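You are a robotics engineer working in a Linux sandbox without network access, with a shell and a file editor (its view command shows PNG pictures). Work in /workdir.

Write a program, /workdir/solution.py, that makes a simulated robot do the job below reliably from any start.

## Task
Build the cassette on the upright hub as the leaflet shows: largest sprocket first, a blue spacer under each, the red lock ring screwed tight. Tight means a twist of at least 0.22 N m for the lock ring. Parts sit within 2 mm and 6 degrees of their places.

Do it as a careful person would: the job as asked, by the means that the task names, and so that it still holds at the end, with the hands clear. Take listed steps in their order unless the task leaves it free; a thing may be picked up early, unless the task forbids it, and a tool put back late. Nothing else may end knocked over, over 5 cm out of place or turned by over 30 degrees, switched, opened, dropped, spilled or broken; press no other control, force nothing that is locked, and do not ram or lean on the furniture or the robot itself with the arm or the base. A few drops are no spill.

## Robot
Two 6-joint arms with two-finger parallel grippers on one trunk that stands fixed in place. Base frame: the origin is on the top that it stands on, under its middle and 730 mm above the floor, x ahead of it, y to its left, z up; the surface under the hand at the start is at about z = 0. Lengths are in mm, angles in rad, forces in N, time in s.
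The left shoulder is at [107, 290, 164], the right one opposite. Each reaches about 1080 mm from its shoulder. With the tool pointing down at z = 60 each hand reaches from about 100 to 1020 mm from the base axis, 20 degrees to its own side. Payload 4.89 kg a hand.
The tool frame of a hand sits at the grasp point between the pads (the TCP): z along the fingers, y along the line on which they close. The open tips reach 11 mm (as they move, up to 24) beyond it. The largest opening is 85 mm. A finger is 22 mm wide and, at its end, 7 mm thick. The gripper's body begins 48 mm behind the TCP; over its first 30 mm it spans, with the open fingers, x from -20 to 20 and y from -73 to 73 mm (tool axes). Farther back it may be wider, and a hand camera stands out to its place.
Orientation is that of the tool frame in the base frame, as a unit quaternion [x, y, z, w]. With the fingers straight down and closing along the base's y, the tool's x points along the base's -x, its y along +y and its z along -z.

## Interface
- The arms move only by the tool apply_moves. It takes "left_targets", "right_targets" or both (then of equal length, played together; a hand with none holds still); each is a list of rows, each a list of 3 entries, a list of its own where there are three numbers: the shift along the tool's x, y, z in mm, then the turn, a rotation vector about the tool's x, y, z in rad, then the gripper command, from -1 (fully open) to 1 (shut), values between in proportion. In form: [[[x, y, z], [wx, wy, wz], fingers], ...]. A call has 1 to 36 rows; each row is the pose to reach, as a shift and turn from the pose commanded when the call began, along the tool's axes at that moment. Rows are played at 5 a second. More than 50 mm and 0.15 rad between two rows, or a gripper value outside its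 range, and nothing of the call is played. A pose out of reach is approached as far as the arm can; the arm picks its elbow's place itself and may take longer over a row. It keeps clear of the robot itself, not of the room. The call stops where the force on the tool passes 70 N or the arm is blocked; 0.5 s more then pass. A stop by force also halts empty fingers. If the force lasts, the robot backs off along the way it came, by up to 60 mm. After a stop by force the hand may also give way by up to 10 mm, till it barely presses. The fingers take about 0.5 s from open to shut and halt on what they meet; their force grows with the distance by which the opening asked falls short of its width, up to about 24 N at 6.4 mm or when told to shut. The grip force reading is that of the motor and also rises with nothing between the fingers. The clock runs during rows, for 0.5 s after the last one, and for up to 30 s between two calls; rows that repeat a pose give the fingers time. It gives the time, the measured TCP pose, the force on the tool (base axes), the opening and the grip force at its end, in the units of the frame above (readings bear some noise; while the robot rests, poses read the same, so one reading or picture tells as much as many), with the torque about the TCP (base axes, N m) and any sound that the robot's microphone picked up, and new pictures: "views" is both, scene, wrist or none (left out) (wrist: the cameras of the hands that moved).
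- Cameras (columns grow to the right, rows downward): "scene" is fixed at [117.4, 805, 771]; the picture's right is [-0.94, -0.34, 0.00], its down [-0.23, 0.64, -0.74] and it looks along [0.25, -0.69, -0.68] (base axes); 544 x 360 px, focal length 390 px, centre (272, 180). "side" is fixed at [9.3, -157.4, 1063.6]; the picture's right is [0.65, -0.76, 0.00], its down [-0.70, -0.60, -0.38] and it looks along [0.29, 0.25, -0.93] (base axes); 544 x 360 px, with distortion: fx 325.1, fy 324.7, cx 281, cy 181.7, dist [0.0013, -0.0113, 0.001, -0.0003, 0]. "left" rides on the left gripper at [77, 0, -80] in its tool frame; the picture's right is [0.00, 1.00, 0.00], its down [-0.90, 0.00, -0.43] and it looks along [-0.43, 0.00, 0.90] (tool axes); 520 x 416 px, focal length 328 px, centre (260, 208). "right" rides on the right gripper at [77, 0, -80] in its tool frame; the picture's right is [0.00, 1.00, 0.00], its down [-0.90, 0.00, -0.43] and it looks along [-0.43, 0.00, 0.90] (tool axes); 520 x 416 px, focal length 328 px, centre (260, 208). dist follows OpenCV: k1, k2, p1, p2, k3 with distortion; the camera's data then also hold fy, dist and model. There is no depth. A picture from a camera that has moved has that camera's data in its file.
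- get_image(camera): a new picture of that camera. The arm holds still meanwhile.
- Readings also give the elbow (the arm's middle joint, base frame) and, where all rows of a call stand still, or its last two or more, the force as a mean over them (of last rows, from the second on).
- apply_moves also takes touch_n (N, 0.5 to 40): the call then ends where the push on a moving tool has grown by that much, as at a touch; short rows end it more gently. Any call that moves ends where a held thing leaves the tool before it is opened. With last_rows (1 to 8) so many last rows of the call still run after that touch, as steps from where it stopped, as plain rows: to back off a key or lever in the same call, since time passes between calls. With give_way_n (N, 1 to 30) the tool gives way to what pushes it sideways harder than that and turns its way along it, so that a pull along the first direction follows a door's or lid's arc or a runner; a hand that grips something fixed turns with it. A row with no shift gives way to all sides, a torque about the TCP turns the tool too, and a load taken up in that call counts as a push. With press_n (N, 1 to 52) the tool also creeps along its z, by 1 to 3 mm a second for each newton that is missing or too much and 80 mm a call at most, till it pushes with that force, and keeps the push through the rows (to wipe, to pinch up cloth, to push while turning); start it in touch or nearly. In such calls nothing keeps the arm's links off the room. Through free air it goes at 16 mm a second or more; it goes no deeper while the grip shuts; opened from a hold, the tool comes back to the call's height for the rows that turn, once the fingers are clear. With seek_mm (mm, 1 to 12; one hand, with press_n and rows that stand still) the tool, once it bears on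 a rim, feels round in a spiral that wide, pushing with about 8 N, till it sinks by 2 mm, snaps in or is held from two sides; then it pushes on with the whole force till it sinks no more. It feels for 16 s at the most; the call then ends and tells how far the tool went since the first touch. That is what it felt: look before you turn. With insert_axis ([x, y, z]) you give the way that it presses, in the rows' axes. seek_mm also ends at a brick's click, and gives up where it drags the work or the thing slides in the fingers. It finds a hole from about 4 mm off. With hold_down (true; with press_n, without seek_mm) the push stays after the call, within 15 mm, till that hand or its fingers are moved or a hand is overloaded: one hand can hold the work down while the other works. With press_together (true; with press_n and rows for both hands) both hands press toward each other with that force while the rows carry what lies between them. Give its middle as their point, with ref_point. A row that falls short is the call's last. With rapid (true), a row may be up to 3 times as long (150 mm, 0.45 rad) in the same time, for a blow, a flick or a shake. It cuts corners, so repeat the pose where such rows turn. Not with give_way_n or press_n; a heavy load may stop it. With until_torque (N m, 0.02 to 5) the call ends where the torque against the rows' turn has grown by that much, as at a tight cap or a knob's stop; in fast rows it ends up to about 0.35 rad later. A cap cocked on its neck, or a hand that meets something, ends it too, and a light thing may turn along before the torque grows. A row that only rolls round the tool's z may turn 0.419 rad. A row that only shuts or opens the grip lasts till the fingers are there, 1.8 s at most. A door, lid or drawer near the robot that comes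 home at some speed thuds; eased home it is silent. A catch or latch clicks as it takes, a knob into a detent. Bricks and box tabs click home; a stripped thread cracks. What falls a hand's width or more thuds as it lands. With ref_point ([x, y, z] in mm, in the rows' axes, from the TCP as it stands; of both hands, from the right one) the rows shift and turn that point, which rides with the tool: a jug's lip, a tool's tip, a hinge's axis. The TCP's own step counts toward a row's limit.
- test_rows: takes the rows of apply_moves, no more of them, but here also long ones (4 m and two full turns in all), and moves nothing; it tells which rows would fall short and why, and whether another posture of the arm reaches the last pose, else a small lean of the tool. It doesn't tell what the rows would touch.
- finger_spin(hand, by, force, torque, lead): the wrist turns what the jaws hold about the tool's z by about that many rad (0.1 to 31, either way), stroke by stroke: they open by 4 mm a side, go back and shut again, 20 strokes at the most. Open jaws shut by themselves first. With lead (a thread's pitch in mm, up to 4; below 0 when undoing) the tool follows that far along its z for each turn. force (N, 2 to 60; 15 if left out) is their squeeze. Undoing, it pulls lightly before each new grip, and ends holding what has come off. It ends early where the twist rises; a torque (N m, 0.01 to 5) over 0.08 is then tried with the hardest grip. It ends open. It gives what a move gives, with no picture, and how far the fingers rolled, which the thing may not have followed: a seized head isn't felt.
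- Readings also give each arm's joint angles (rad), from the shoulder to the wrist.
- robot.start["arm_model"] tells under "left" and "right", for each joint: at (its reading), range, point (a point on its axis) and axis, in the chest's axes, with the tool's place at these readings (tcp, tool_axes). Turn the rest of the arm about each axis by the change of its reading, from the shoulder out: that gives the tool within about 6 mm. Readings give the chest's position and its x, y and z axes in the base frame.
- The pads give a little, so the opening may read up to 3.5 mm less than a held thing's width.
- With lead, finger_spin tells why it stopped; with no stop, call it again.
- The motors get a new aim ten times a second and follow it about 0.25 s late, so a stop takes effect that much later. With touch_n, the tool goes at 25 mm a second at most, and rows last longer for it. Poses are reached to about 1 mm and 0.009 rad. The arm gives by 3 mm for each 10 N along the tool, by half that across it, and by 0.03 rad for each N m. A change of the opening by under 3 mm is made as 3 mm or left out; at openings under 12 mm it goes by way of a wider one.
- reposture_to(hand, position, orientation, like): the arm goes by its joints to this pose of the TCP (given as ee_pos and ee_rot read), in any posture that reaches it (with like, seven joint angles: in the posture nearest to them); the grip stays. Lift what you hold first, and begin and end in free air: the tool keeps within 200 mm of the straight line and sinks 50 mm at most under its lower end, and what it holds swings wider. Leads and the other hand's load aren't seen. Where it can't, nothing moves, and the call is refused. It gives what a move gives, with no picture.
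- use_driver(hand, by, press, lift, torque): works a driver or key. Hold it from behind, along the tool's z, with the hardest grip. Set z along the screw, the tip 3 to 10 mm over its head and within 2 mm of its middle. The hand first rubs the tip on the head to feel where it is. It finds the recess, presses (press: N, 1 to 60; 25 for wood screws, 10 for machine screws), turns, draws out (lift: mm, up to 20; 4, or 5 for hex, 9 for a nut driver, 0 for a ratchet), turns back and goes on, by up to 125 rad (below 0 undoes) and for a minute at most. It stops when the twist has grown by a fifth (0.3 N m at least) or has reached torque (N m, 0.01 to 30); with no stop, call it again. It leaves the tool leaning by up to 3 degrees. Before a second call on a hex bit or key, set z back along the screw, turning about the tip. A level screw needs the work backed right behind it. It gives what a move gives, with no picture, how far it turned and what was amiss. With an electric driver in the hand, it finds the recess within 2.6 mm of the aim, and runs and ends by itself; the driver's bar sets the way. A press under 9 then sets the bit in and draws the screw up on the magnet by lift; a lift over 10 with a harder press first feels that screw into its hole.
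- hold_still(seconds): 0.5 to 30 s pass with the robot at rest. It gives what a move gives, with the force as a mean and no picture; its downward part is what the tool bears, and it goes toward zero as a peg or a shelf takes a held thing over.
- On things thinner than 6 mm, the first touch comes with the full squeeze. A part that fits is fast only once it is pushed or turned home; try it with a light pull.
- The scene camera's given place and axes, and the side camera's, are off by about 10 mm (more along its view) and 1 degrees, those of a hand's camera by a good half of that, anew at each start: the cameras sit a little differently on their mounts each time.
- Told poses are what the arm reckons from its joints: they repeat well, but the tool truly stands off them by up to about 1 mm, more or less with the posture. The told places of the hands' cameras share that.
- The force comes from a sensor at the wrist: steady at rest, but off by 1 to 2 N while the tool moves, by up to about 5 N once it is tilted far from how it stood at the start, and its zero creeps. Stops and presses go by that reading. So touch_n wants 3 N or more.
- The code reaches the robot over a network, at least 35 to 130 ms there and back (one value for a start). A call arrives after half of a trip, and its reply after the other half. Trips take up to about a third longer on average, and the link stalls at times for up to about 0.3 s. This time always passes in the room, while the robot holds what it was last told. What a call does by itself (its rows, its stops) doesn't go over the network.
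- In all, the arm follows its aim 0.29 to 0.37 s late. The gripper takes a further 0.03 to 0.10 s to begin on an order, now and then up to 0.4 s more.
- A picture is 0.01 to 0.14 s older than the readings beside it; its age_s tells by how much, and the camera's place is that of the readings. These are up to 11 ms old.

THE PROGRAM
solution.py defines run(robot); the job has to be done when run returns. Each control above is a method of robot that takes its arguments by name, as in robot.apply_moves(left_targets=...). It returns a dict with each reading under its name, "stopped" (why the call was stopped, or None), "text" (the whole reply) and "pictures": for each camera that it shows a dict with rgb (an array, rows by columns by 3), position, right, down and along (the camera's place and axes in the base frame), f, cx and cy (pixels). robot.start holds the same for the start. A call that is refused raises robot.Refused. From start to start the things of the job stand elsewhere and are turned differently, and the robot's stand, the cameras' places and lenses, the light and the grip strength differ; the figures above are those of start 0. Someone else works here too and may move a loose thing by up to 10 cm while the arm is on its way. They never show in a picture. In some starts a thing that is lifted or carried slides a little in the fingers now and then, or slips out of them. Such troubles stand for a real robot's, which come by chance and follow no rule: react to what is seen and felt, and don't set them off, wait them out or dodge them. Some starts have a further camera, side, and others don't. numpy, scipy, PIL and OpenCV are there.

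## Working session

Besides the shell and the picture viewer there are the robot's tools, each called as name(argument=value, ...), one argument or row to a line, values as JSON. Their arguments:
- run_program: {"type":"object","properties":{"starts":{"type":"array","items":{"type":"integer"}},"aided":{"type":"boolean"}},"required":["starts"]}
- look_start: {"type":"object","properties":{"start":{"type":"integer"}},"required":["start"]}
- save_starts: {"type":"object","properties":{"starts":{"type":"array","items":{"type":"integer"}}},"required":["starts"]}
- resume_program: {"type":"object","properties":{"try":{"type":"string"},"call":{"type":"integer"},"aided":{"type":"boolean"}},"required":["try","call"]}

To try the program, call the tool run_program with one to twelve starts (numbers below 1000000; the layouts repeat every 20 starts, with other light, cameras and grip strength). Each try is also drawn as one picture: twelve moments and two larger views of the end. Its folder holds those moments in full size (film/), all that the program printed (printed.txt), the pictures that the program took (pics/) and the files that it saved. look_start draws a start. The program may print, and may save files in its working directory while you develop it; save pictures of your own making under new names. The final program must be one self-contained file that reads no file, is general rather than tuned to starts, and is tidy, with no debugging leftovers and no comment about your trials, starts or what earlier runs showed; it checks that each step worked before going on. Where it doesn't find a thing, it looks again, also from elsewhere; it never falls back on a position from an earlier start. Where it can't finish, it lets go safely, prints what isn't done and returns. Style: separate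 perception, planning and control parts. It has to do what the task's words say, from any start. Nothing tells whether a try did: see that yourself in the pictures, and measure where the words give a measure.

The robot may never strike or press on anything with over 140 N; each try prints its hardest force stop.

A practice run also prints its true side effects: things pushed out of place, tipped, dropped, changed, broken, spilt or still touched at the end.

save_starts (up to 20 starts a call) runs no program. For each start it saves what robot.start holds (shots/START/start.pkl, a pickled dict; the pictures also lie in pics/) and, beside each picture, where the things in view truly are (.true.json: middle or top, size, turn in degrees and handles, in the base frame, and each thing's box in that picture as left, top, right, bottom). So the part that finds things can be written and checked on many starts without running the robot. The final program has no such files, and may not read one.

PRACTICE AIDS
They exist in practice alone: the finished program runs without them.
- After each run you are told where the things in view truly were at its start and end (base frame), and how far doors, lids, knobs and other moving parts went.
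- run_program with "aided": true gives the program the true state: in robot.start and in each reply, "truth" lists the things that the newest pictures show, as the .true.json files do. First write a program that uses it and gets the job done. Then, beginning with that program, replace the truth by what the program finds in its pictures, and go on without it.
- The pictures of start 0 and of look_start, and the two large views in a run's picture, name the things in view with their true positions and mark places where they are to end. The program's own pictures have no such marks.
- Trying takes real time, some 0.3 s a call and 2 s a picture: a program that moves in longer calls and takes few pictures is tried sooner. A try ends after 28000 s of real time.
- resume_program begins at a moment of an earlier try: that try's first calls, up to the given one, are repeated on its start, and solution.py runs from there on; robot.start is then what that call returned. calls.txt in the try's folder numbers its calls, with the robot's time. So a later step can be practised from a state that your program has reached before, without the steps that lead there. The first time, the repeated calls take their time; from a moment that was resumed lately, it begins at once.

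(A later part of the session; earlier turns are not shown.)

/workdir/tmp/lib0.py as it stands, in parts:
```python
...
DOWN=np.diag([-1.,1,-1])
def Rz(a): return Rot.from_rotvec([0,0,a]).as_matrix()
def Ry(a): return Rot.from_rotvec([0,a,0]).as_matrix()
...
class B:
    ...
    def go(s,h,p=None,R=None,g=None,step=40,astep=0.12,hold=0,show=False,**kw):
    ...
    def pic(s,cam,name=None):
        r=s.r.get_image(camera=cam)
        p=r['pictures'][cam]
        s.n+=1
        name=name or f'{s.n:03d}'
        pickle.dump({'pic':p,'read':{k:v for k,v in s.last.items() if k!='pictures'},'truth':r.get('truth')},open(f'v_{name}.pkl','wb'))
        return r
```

View /workdir/tmp/a.png

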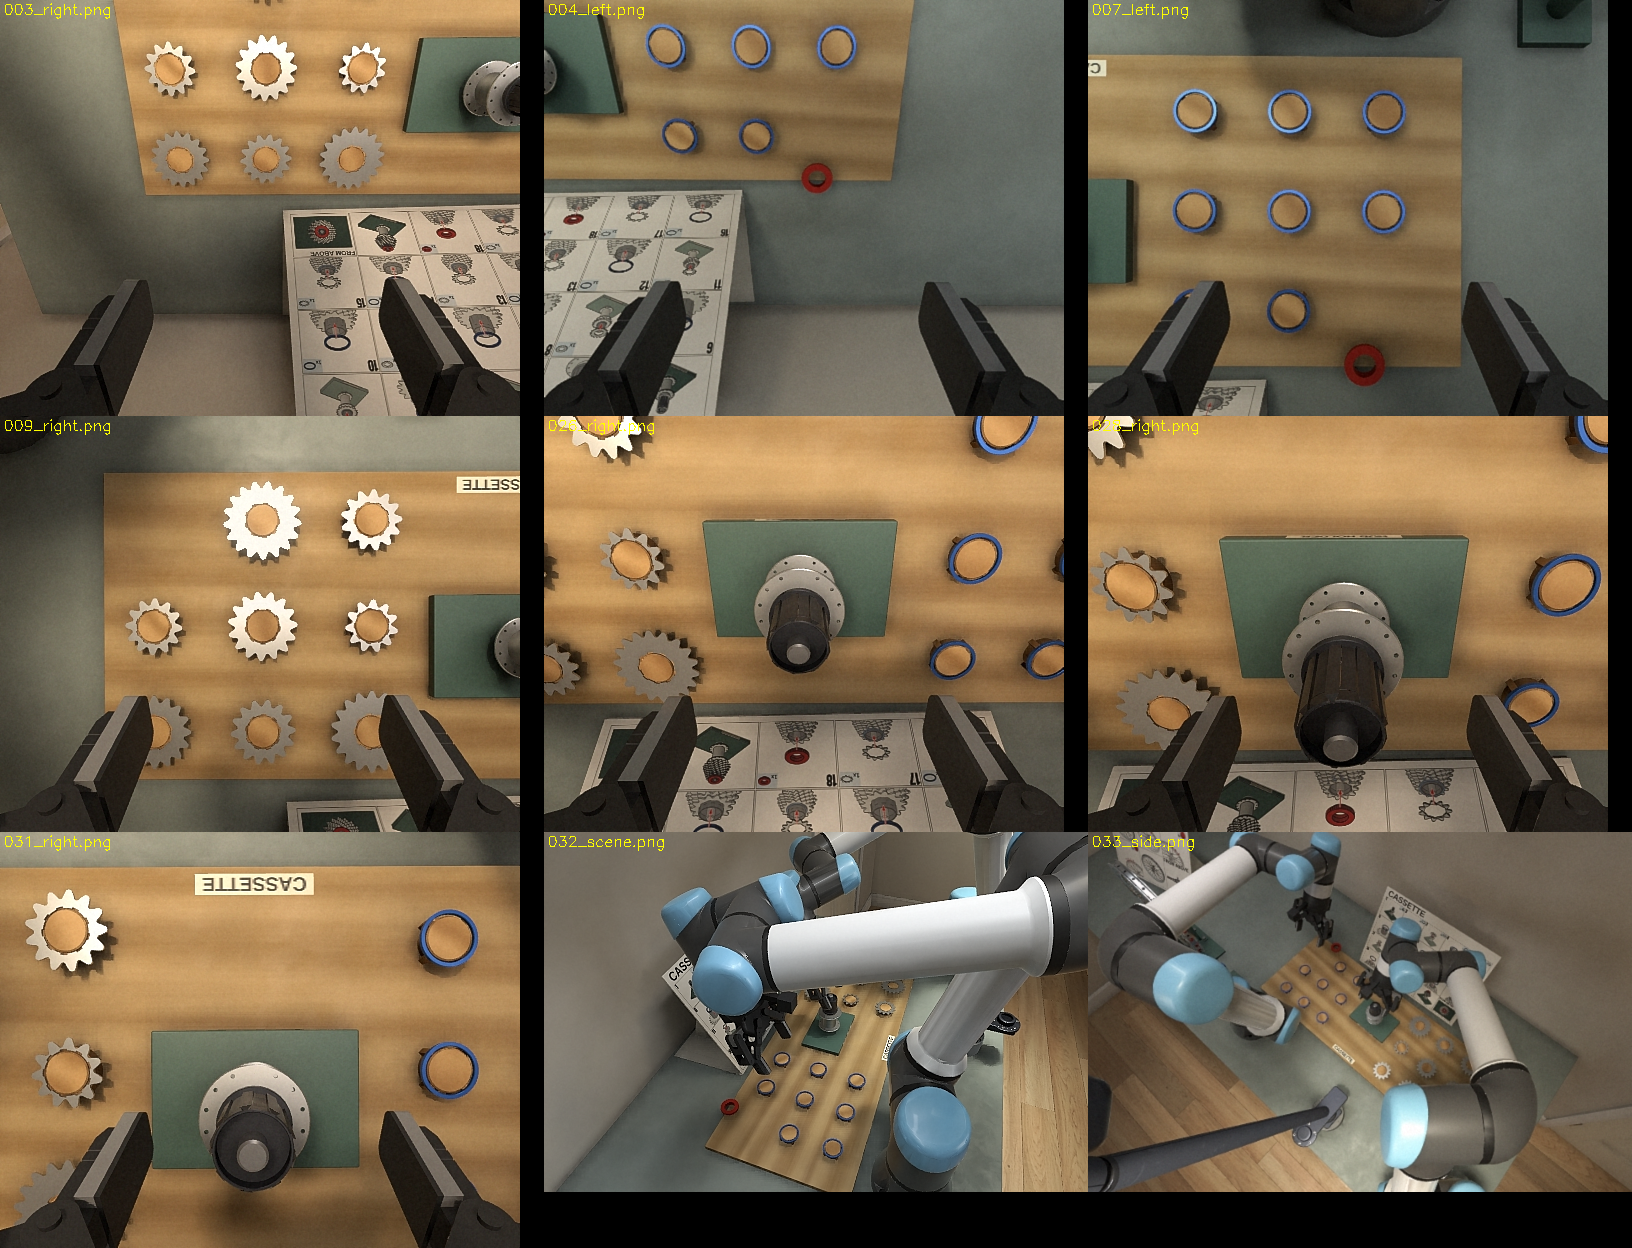

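View /workdir/tmp/b.png

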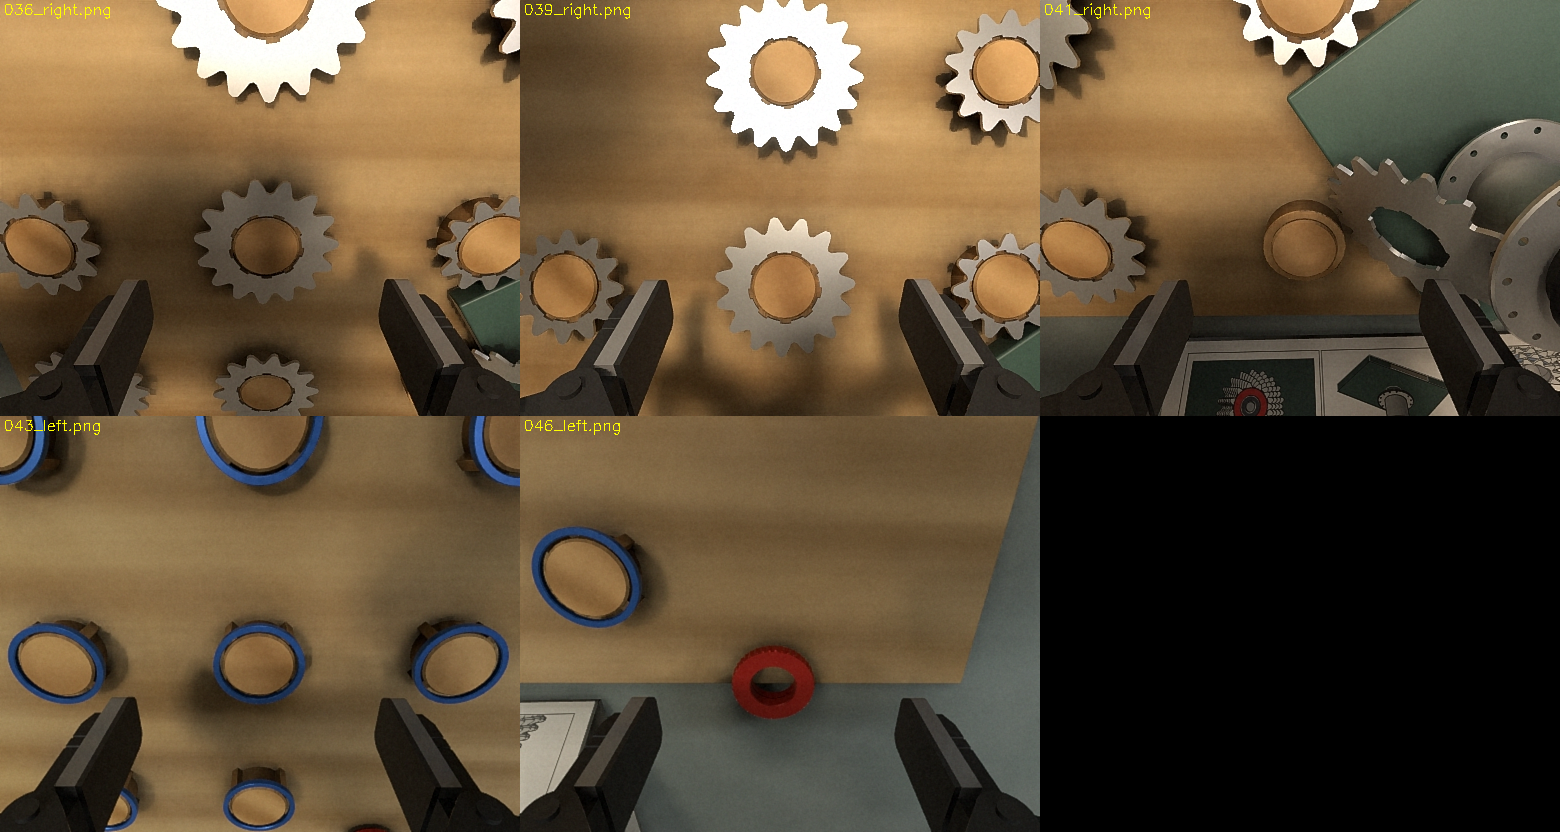

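View /workdir/tmp/c.png

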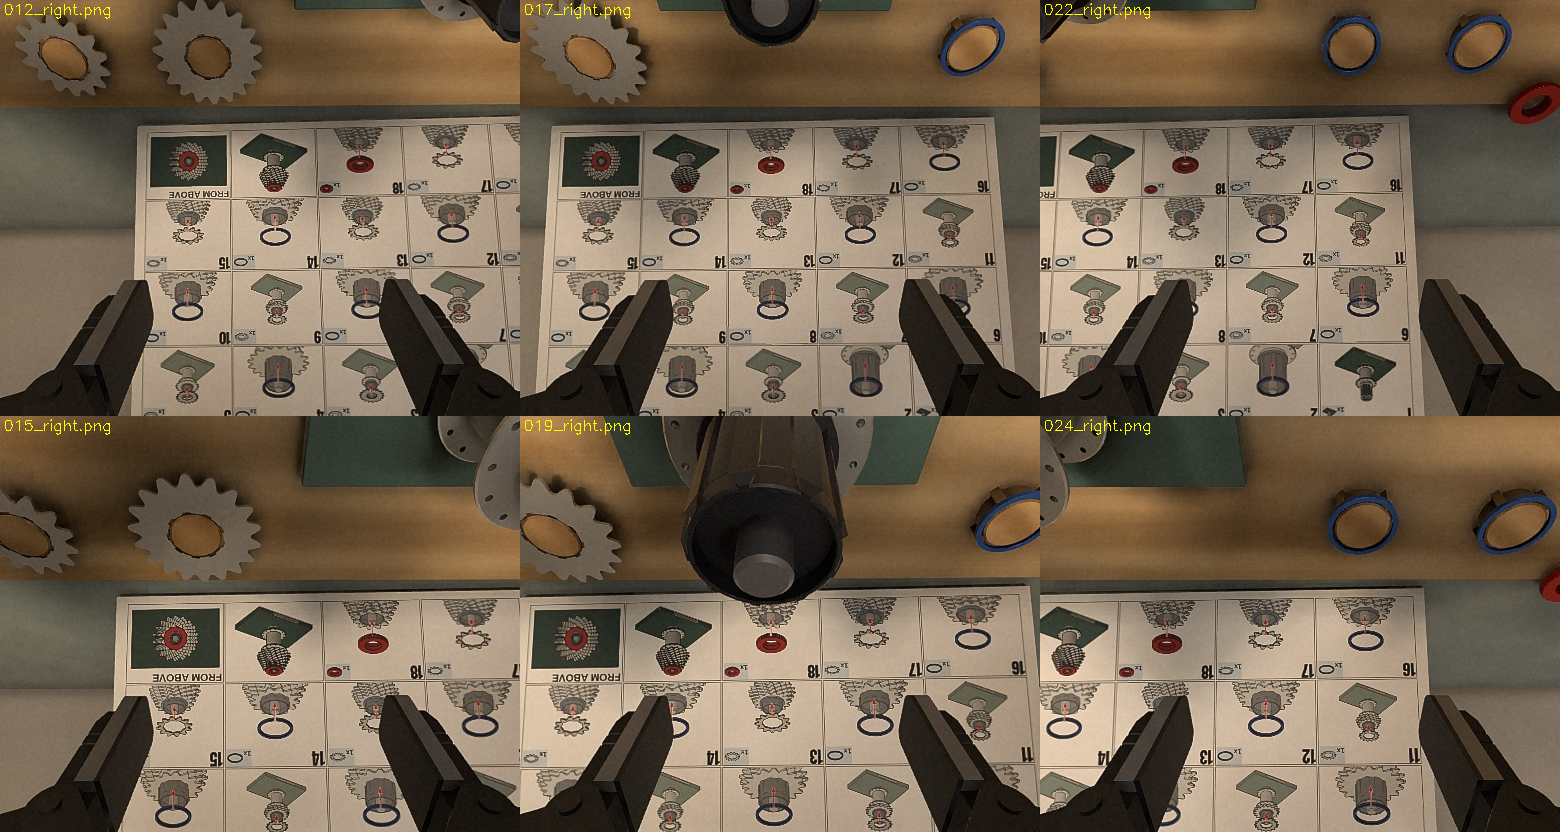

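```bash
cd /workdir && cat > tmp/geo.py <<'E'
import json,numpy as np,cv2
def load(p):
    c=json.load(open(p+'.json')); c={k:(np.array(v) if isinstance(v,list) else v) for k,v in c.items()}
    c['rgb']=cv2.imread(p+'.png')[...,::-1].copy(); return c
def ray(c,u,v):
    d=c['along']+c['right']*(u-c['cx'])/c['f']+c['down']*(v-c['cy'])/c['f']; return d/np.linalg.norm(d)
def tri(obs):
    A=np.zeros((3,3));b=np.zeros(3)
    for c,u,v in obs:
        d=ray(c,u,v);M=np.eye(3)-np.outer(d,d);A+=M;b+=M@c['position']
    return np.linalg.solve(A,b)
def onz(c,u,v,z):
    d=ray(c,u,v);return c['position']+d*(z-c['position'][2])/d[2]
def proj(c,P):
    q=np.asarray(P,float)-c['position'];z=q@c['along']
    return np.stack([c['cx']+c['f']*(q@c['right'])/z,c['cy']+c['f']*(q@c['down'])/z],-1)
E
python3 - <<'E'
import sys; sys.path.insert(0,'tmp')
from geo import *
P='runs/003_start0/pics/'
a,b,c,d=[load(P+n+'_right') for n in ('026','028','031','019')]
print(tri([(a,255,238),(b,251,331),(c,253,323),(d,244,160)]))
for u,v in ((153,199),(358,198),(359,335),(152,336)): print(onz(c,u,v,24))
def crop(c,x0,y0,x1,y1,s): return cv2.resize(c['rgb'][y0:y1,x0:x1,::-1],None,fx=s,fy=s,interpolation=cv2.INTER_CUBIC)
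g=lambda im:(255*(im/255.)**0.55).astype(np.uint8)
cv2.imwrite('tmp/a.png',np.hstack([g(crop(b,170,150,330,370,4)),g(crop(d,135,0,355,220,4))]))
e=load(P+'039_right'); f=load(P+'046_left'); h=load(P+'041_right')
cv2.imwrite('tmp/b.png',np.vstack([np.hstack([crop(e,180,0,350,170,4),crop(e,180,200,350,370,4)]),np.hstack([g(crop(f,210,220,295,305,8)),g(crop(h,280,150,450,320,4))])]))
l=load(P+'017_right'); m=load(P+'019_right')
cv2.imwrite('tmp/c.png',np.vstack([cv2.rotate(g(crop(l,20,110,500,416,3)),cv2.ROTATE_180),cv2.rotate(g(crop(m,20,160,500,416,3)),cv2.ROTATE_180)]))
E
```

```text
[335.21817813  98.58131164 141.01933569]
[288.59559604  26.78749473  24.        ]
[288.2007349  171.24305234  24.        ]
[385.08119456 171.84437379  24.        ]
[385.09549122  25.74213806  24.        ]
```

View /workdir/tmp/a.png

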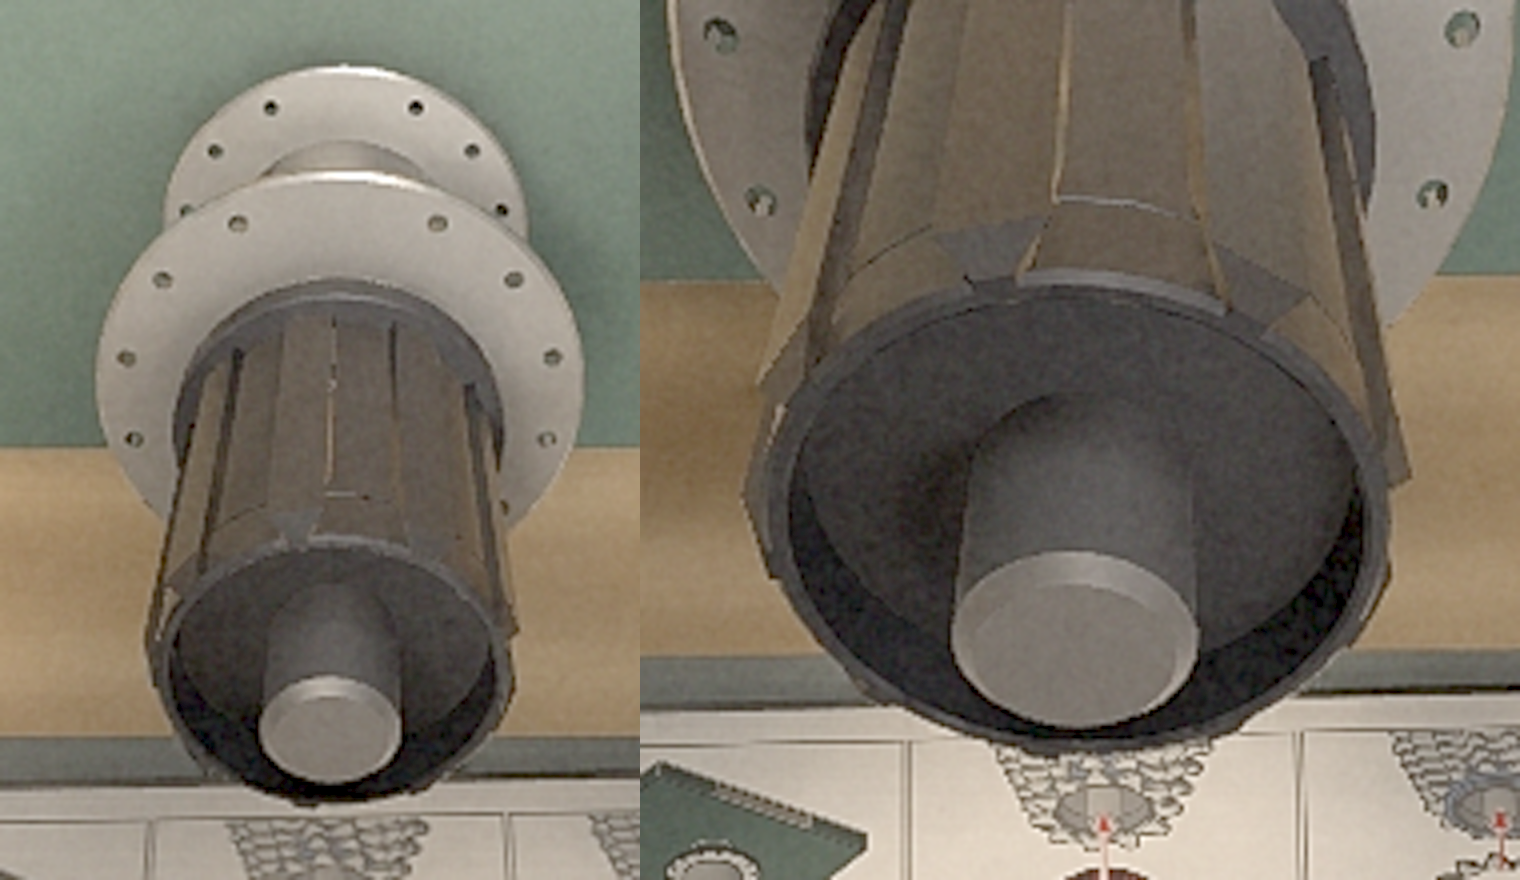

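View /workdir/tmp/b.png

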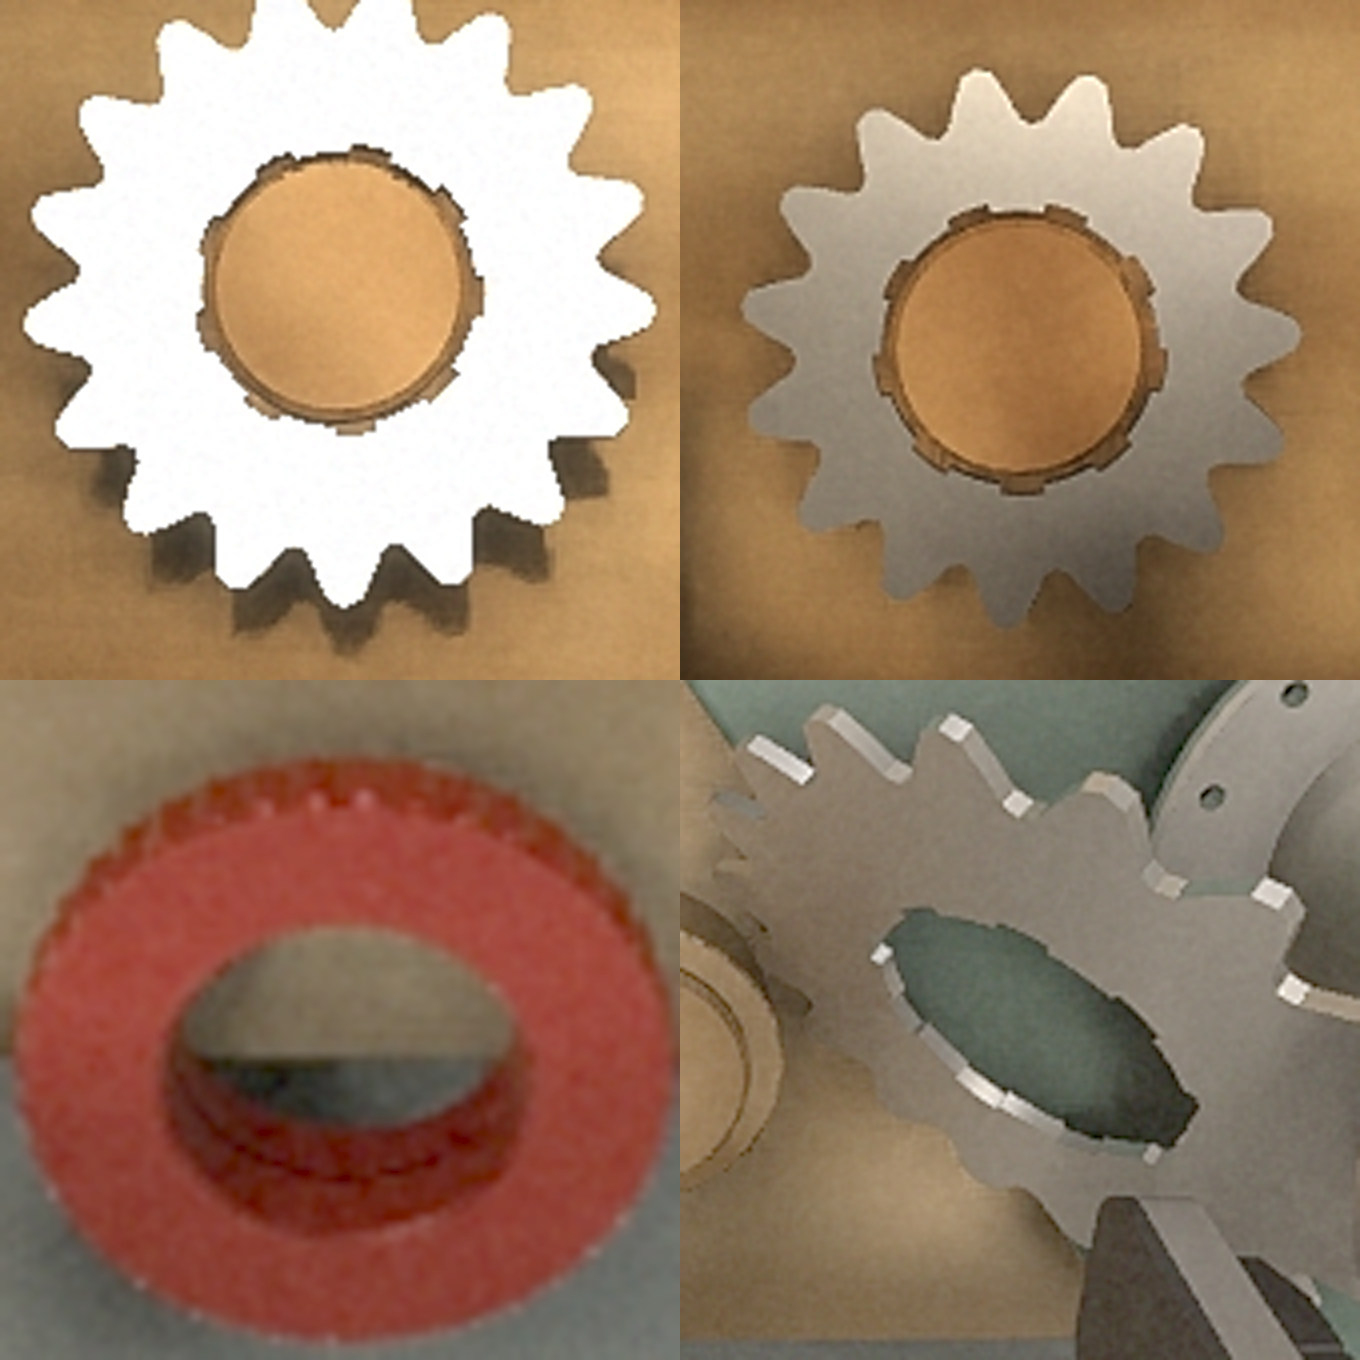

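View /workdir/tmp/c.png

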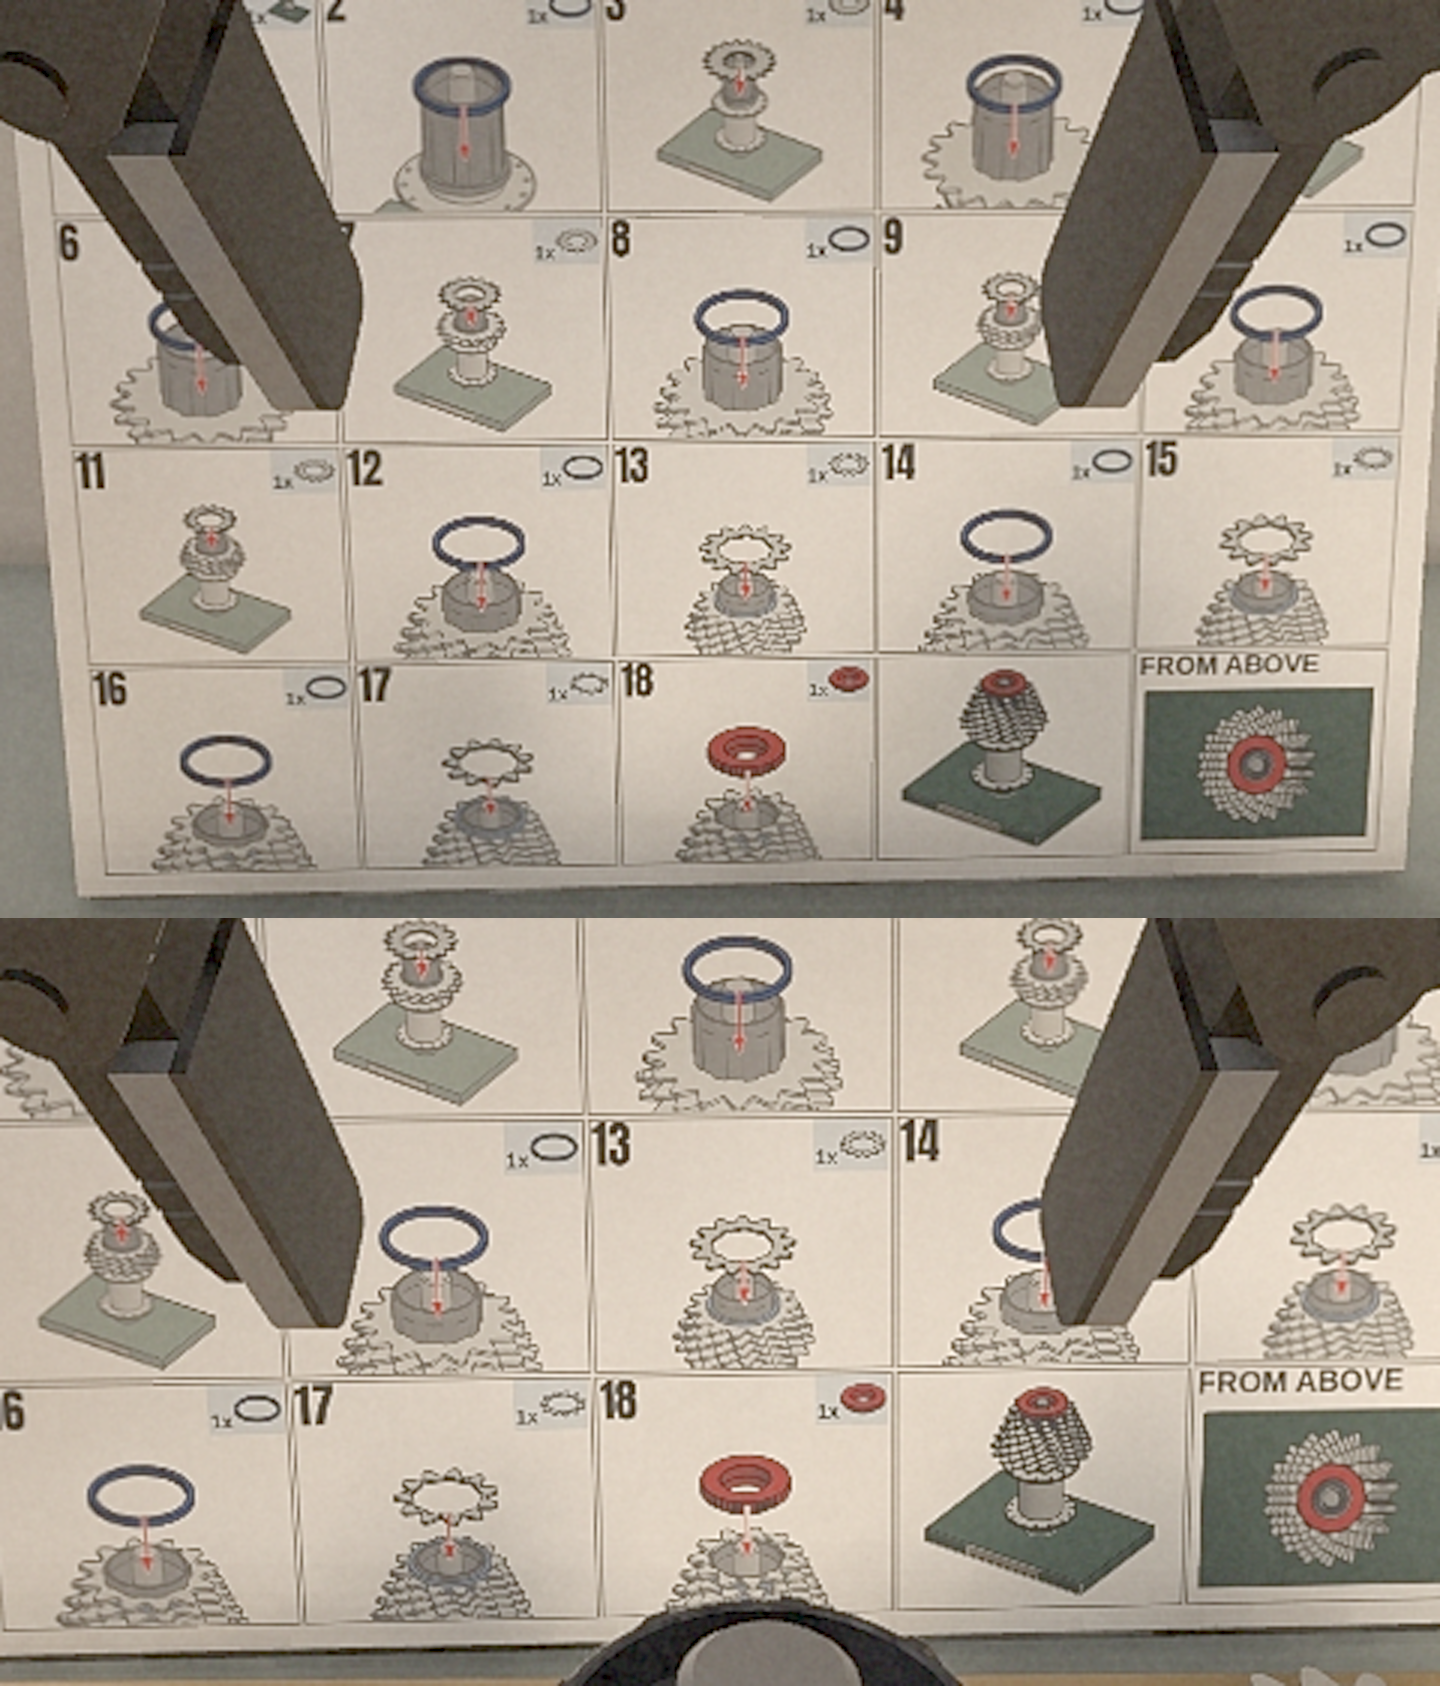

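```bash
cd /workdir
cat tmp/lib0.py > solution.py; cat >> solution.py <<'E'
CT=np.array([77.,0,-80])
def campose(cam,yaw,tilt):
    R=Rz(yaw)@Ry(tilt)@DOWN
    return np.array(cam,float)-R@CT,R
def run(robot):
    b=B(robot)
    b.go('left',[400,380,330],DOWN)
    b.go('right',[380,-150,330],DOWN)
    b.go('right',[335,100,250],DOWN)
    H=np.array([335.,100,141])
    for i in range(4): b.go('right',[335,100,230],DOWN,show=True)
    for i in range(4): b.go('right',[335+0.5*(i+1),100,230],DOWN,show=True)
    for yaw in (0,0.7,1.57,-0.7,-1.57):
        p,R=campose(H+[0,0,70],yaw,0.443)
        b.go('right',p+[0,0,110],R); b.go('right',p,R,show=True); b.pic('right',f'hubtop{yaw}'); b.go('right',p+[0,0,110],R)
        R=Rz(yaw)@DOWN
        b.go('right',H+[0,0,90],R); b.go('right',H+[0,0,10],R,show=True); b.pic('right',f'hubobl{yaw}'); b.go('right',H+[0,0,90],R)
    b.go('right',[335,-100,230],DOWN)
    for n,(x,y) in {18:(417,-40),17:(213,-145),16:(417,-250),15:(315,-145),14:(417,-145),13:(213,-40),12:(315,-250),11:(315,-40)}.items():
        p,R=campose([x-20,y,25+140],0,0.35)
        b.go('right',p,R,show=True); b.pic('right',f'spr{n}')
    b.go('right',[315,-145,100],DOWN)
    b.go('right',[250,-250,60],DOWN)
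    for g in (-1,-0.8,-0.5,-0.2,0,0.5,1):
        b.go('right',[250,-260,60],DOWN,g=g,hold=3); b.pic('right',f'fing{g}')
        b.go('right',[250,-260,15],DOWN,step=2,touch_n=3,show=True)
        print(b.last['text'] if g==-1 else '')
        b.go('right',[250,-260,60],DOWN)
    b.go('left',[315,325,150],DOWN)
    for yaw in (0,1.57):
        b.go('left',[315,325,45],Rz(yaw)@DOWN,show=True); b.pic('left',f'spa{yaw}')
    b.go('left',[315,325,100],DOWN)
    b.go('left',[450,400,100],DOWN)
    b.go('left',[464,398,50],Ry(-0.5)@DOWN); b.pic('left','lock')
    b.go('left',[450,400,100],DOWN)
E
```

```text
(no output)
```

run_program(
  starts=[0],
  aided=true,
)

```text
start 0: the program ran to its end; ended at 144 s after 108 calls; force stops 0; side effects: none; picture: runs/004_start0/film.png
truly, at the start (base frame, mm): cassette spacer middle [220.0, 235.0, 26.0], turned -90.0 degrees; eighteen tooth sprocket middle [417.0, -40.0, 25.0], turned -90.0 degrees; cassette spacer middle [220.0, 325.0, 26.0], turned -90.0 degrees; seventeen tooth sprocket middle [213.0, -145.0, 25.0], turned -73.0 degrees; cassette spacer middle [220.0, 415.0, 26.0], turned -90.0 degrees; sixteen tooth sprocket middle [417.0, -250.0, 25.0], turned -56.0 degrees; cassette spacer middle [315.0, 235.0, 26.0], turned -90.0 degrees; fifteen tooth sprocket middle [315.0, -145.0, 25.0], turned -39.0 degrees; cassette spacer middle [315.0, 325.0, 26.0], turned -90.0 degrees; fourteen tooth sprocket middle [417.0, -145.0, 25.0], turned -22.0 degrees; cassette spacer middle [315.0, 415.0, 26.0], turned -90.0 degrees; thirteen tooth sprocket middle [213.0, -40.0, 25.0], turned -5.0 degrees; cassette spacer middle [410.0, 235.0, 26.0], turned -90.0 degrees; twelve tooth sprocket middle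 [315.0, -250.0, 25.0], turned 12.0 degrees; cassette spacer middle [410.0, 325.0, 26.0], turned -90.0 degrees; eleven tooth sprocket middle [315.0, -40.0, 25.0], turned 29.0 degrees
truly, at the end (base frame, mm): cassette spacer middle [220.0, 235.0, 26.0], turned -90.0 degrees; eighteen tooth sprocket middle [417.0, -40.0, 25.0], turned -90.0 degrees; cassette spacer middle [220.0, 325.0, 26.0], turned -90.0 degrees; seventeen tooth sprocket middle [213.0, -145.0, 25.0], turned -73.0 degrees; cassette spacer middle [220.0, 415.0, 26.0], turned -90.0 degrees; sixteen tooth sprocket middle [417.0, -250.0, 25.0], turned -56.0 degrees; cassette spacer middle [315.0, 235.0, 26.0], turned -90.0 degrees; fifteen tooth sprocket middle [315.0, -145.0, 25.0], turned -39.0 degrees; cassette spacer middle [315.0, 325.0, 26.0], turned -90.0 degrees; fourteen tooth sprocket middle [417.0, -145.0, 25.0], turned -22.0 degrees; cassette spacer middle [315.0, 415.0, 26.0], turned -90.0 degrees; thirteen tooth sprocket middle [213.0, -40.0, 25.0], turned -5.0 degrees; cassette spacer middle [410.0, 235.0, 26.0], turned -90.0 degrees; twelve tooth sprocket middle [315.0, -250.0, 25.0], turned 12.0 degrees; cassette spacer middle [410.0, 325.0, 26.0], turned -90.0 degrees; eleven tooth sprocket middle [315.0, -40.0, 25.0], turned 29.0 degrees
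es: [-0.286, -0.428, 0.0, 1.944, 1.517, 1.571, -0.286]
left_elbow: [-107.0, 363.9, 550.9]
right_ee_pos: [250.0, -260.4, 29.6]
right_ee_rot: [0.002, 1.0, 0.002, -0.001]
right_force: [1.0, 0.6, 0.1]
right_wrist_torque: [-0.11, 0.12, -0.01]
right_grip_width: 85.3
right_finger_force: 0.1
right_joint angles: [0.122, -0.386, 0.0, 2.775, 2.388, 1.566, 0.126]
right_elbow: [-99.9, -433.1, 558.0]
right hand out of reach, approached as far as the arm can: row 18 (row 18: the arm would meet the robot's body; short by 4.0 mm and 0.0 rad)
right joints allow a turn about the tool's z of: [2.793, -3.142]
chest position: [-0.1, -0.0, 164.1]
chest axes: [[1.0, 0.0, 0.0], [0.0, 1.0, 0.0], [0.0, 0.0, 1.0]]
 t 95.9 right [250.5, -260.3, 27.9] rv [-0.11  0.   -0.11] F [0.1, -0.1, -0.3] T [-0.01, 0.0, -0.01] w 77.2 0.0 stopped None {}

 t 102.7 right [249.9, -260.1, 29.8] rv [ 0.    0.   -0.11] F [0.0, 0.3, 0.6] T [-0.05, -0.02, 0.02] w 64.3 0.1 stopped stopped in row 18 (right hand): the force on the tool changed by as much as was asked; the commanded pose now lies on the row's line, as far along as the tool got {}

 t 109.1 right [250.0, -259.7, 32.6] rv [0.   0.   0.46] F [-0.5, 0.3, 1.2] T [-0.09, -0.07, -0.02] w 51.3 0.0 stopped stopped in row 16 (right hand): the force on the tool changed by as much as was asked; the commanded pose now lies on the row's line, as far along as the tool got {}

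 t 115.5 right [250.3, -260.1, 34.1] rv [ 0.    0.11 -0.23] F [0.3, 0.3, 1.2] T [-0.05, 0.05, 0.0] w 42.5 0.1 stopped stopped in row 16 (right hand): the force on the tool changed by as much as was asked; the commanded pose now lies on the row's line, as far along as the tool got {}

 t 121.6 right [250.2, -259.9, 36.1] rv [ 0.    0.   -0.23] F [0.6, 0.2, 1.3] T [-0.03, 0.06, -0.01] w 21.1 0.1 stopped stopped in row 15 (right hand): the force on the tool changed by as much as was asked; the commanded pose now lies on the row's line, as far along as the tool got {}

 t 127.8 right [249.1, -260.0, 35.9] rv [0.   0.   0.34] F [0.5, -1.1, 0.2] T [0.13, 0.03, 0.0] w 0.0 17.5 stopped stopped in row 15 (right hand): the force on the tool changed by as much as was asked; the commanded pose now lies on the row's line, as far along as the tool got {}

 t 132.1 left [314.6, 324.6, 44.7] rv [0.   0.11 0.  ] F [0.3, 0.4, 0.0] T [-0.06, 0.04, -0.01] w 85.3 0.1 stopped None {}
 t 135.7 left [315.6, 325.1, 45.0] rv [ 0.    0.13 89.84] F [0.4, 0.4, 0.2] T [-0.06, 0.06, 0.01] w 85.3 0.1 stopped None {}
```

```bash
cd /workdir && head -30 runs/004_start0/printed.txt | cut -c1-220; cat >> tmp/geo.py <<'E'
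import pickle
def vload(run,name):
    d=pickle.load(open(f'{run}/v_{name}.pkl','rb')); c=d['pic']; c['read']=d['read']; c['truth']=d.get('truth'); return c
def gam(im,g=0.6): return (255*(im/255.)**g).astype(np.uint8)
def mont(ims,cols,out,labels=None):
    ims=[np.ascontiguousarray(i if i.ndim==3 else np.dstack([i]*3)) for i in ims]
    H=max(i.shape[0] for i in ims);W=max(i.shape[1] for i in ims)
    ims=[cv2.copyMakeBorder(i,0,H-i.shape[0],0,W-i.shape[1],0) for i in ims]
    if labels:
        for i,l in zip(ims,labels): cv2.putText(i,str(l),(3,14),0,0.5,(255,255,0),1)
    while len(ims)%cols: ims.append(np.zeros_like(ims[0]))
    cv2.imwrite(out,np.vstack([np.hstack(ims[i:i+cols]) for i in range(0,len(ims),cols)])[...,::-1])
def crop(im,u,v,h,s):
    M=np.array([[s,0,s*(h-u)],[0,s,s*(h-v)]],float)
    return cv2.warpAffine(im,M,(int(2*h*s),int(2*h*s)),flags=cv2.INTER_CUBIC)
def ortho(c,cen,half,res):
    g=np.arange(-half,half,res)+res/2
    X,Y=np.meshgrid(g,g,indexing='ij')
    P=np.stack([cen[0]+X,cen[1]+Y,cen[2]+0*X],-1); uv=proj(c,P).astype(np.float32)
    return cv2.remap(c['rgb'],uv[...,0]-.5,uv[...,1]-.5,cv2.INTER_CUBIC)
E
python3 - <<'E'
import sys; sys.path.insert(0,'tmp')
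from geo import *
R='runs/004_start0'
Y=(0,0.7,1.57,-0.7,-1.57)
mont([gam(crop(vload(R,f'hubtop{y}')['rgb'],260,208,130,2),0.5) for y in Y],3,'tmp/a.png',Y)
mont([gam(crop(vload(R,f'hubobl{y}')['rgb'],260,230,130,2),0.5) for y in Y],3,'tmp/b.png',Y)
E
```

```text
 t 6.9 right [335.9, 100.3, 230.7] rv [0. 0. 0.] F [-0.2, 0.2, 1.3] T [-0.05, -0.05, -0.01] w 85.3 0.0 stopped None {}
 t 7.9 right [335.0, 99.7, 229.6] rv [0. 0. 0.] F [0.0, -0.6, -0.2] T [0.08, 0.0, -0.02] w 85.3 0.0 stopped None {}
 t 8.8 right [335.1, 99.8, 229.7] rv [0. 0. 0.] F [0.1, -0.5, 0.1] T [0.07, 0.0, -0.02] w 85.3 0.1 stopped None {}
 t 9.8 right [334.7, 100.7, 230.6] rv [0. 0. 0.] F [0.2, -0.5, 0.3] T [0.08, 0.01, -0.01] w 85.3 0.3 stopped None {}
 t 10.7 right [334.9, 99.7, 229.5] rv [0. 0. 0.] F [-0.2, 0.1, 0.3] T [-0.03, -0.05, -0.01] w 85.3 0.1 stopped None {}
 t 11.7 right [335.9, 100.0, 230.5] rv [0. 0. 0.] F [-0.7, 0.2, 0.4] T [-0.03, -0.12, -0.02] w 85.3 0.1 stopped None {}
 t 12.6 right [337.2, 99.6, 229.2] rv [0. 0. 0.] F [0.3, -0.3, 0.0] T [0.05, 0.03, -0.03] w 85.3 0.1 stopped None {}
 t 13.6 right [336.9, 101.0, 230.8] rv [0. 0. 0.] F [0.3, 0.4, 0.2] T [-0.06, 0.04, -0.03] w 85.3 0.0 stopped None {}
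 t 16.5 right [370.2, 100.0, 104.9] rv [-0.35 25.65  0.12] F [-0.9, 0.2, -0.5] T [-0.02, -0.14, -0.01] w 85.3 0.0 stopped None {}
 t 20.8 right [335.5, 99.1, 150.1] rv [-0.23 -0.23  0.11] F [-0.5, 0.5, 0.2] T [-0.09, -0.08, -0.02] w 85.3 0.0 stopped None {}
 t 25.7 right [361.9, 122.1, 105.2] rv [-9.19 24.63 39.12] F [-0.8, 0.2, 0.0] T [-0.05, -0.16, 0.01] w 85.3 0.0 stopped None {}
 t 29.8 right [335.2, 99.2, 151.4] rv [ 0.   -0.35 40.24] F [-0.1, 0.3, 0.5] T [-0.03, -0.01, 0.0] w 85.3 0.0 stopped None {}
 t 35.0 right [335.4, 135.1, 105.5] rv [-20.12  20.12  88.44] F [0.1, 0.2, -0.5] T [-0.11, 0.0, -0.03] w 85.3 0.0 stopped None {}
 t 39.1 right [335.8, 99.9, 151.4] rv [-0.13  0.38 90.08] F [-0.6, 0.1, 0.4] T [-0.02, -0.1, -0.02] w 85.3 0.0 stopped None {}
 t 46.4 right [361.1, 77.2, 105.4] rv [  8.72  24.64 -39.49] F [0.0, -0.1, 0.4] T [0.03, -0.05, -0.02] w 85.3 0.0 stopped None {}
 t 50.5 right [334.6, 100.0, 150.3] rv [ -0.23   0.12 -39.73] F [-0.2, -0.4, 0.1] T [0.05, -0.05, -0.02] w 85.3 0.1 stopped None {}
 t 55.8 right [334.4, 64.4, 105.0] rv [ 19.73  20.24 -88.38] F [-0.4, -0.3, 0.2] T [0.07, -0.05, -0.05] w 85.3 0.0 stopped None {}
 t 59.9 right [335.3, 100.0, 150.9] rv [  0.13  -0.   -90.  ] F [0.7, 0.1, -0.2] T [-0.03, 0.09, 0.0] w 85.3 0.1 stopped None {}
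 t 66.8 right [441.3, -39.4, 62.5] rv [-0.12 20.28  0.12] F [-0.8, 0.3, -0.9] T [-0.03, -0.1, -0.01] w 85.3 0.0 stopped None {}
 t 68.9 right [237.7, -144.9, 63.2] rv [ 0.12 20.04  0.12] F [-0.5, 0.3, -0.3] T [-0.01, -0.08, -0.01] w 85.3 0.0 stopped None {}
 t 70.9 right [442.3, -250.5, 63.6] rv [ 0.12 20.17  0.12] F [-0.1, 0.9, -0.5] T [-0.11, -0.02, 0.03] w 85.3 0.1 stopped None {}
 t 72.5 right [339.9, -144.1, 62.9] rv [-0.12 20.04 -0.35] F [-1.0, -0.3, 0.1] T [0.07, -0.21, -0.05] w 85.3 0.0 stopped None {}
 t 73.9 right [441.9, -144.9, 64.2] rv [ 0.   19.92  0.23] F [-0.5, 0.3, 0.0] T [-0.04, -0.12, 0.0] w 85.3 0.0 stopped None {}
 t 76.0 right [238.4, -39.5, 63.5] rv [ 0.   20.15 -0.23] F [-0.9, -0.1, 0.3] T [0.04, -0.16, -0.03] w 85.3 0.1 stopped None {}
 t 78.0 right [339.8, -249.7, 63.9] rv [ 0.35 20.04  0.  ] F [-0.6, 1.1, -0.1] T [-0.15, -0.13, 0.03] w 85.3 0.0 stopped None {}
 t 80.1 right [339.2, -40.6, 62.1] rv [-0.23 20.04  0.  ] F [-0.5, -0.3, -0.2] T [0.05, -0.12, -0.04] w 85.3 0.0 stopped None {}
 t 89.0 right [250.0, -260.4, 29.6] rv [ 0.23  0.11 -0.23] F [1.0, 0.6, 0.1] T [-0.11, 0.12, -0.01] w 85.3 0.1 stopped None {}
clock: 89.0
left_ee_pos: [400.1, 380.1, 329.9]
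left_ee_rot: [0.0, 1.0, 0.0, 0.0]
```

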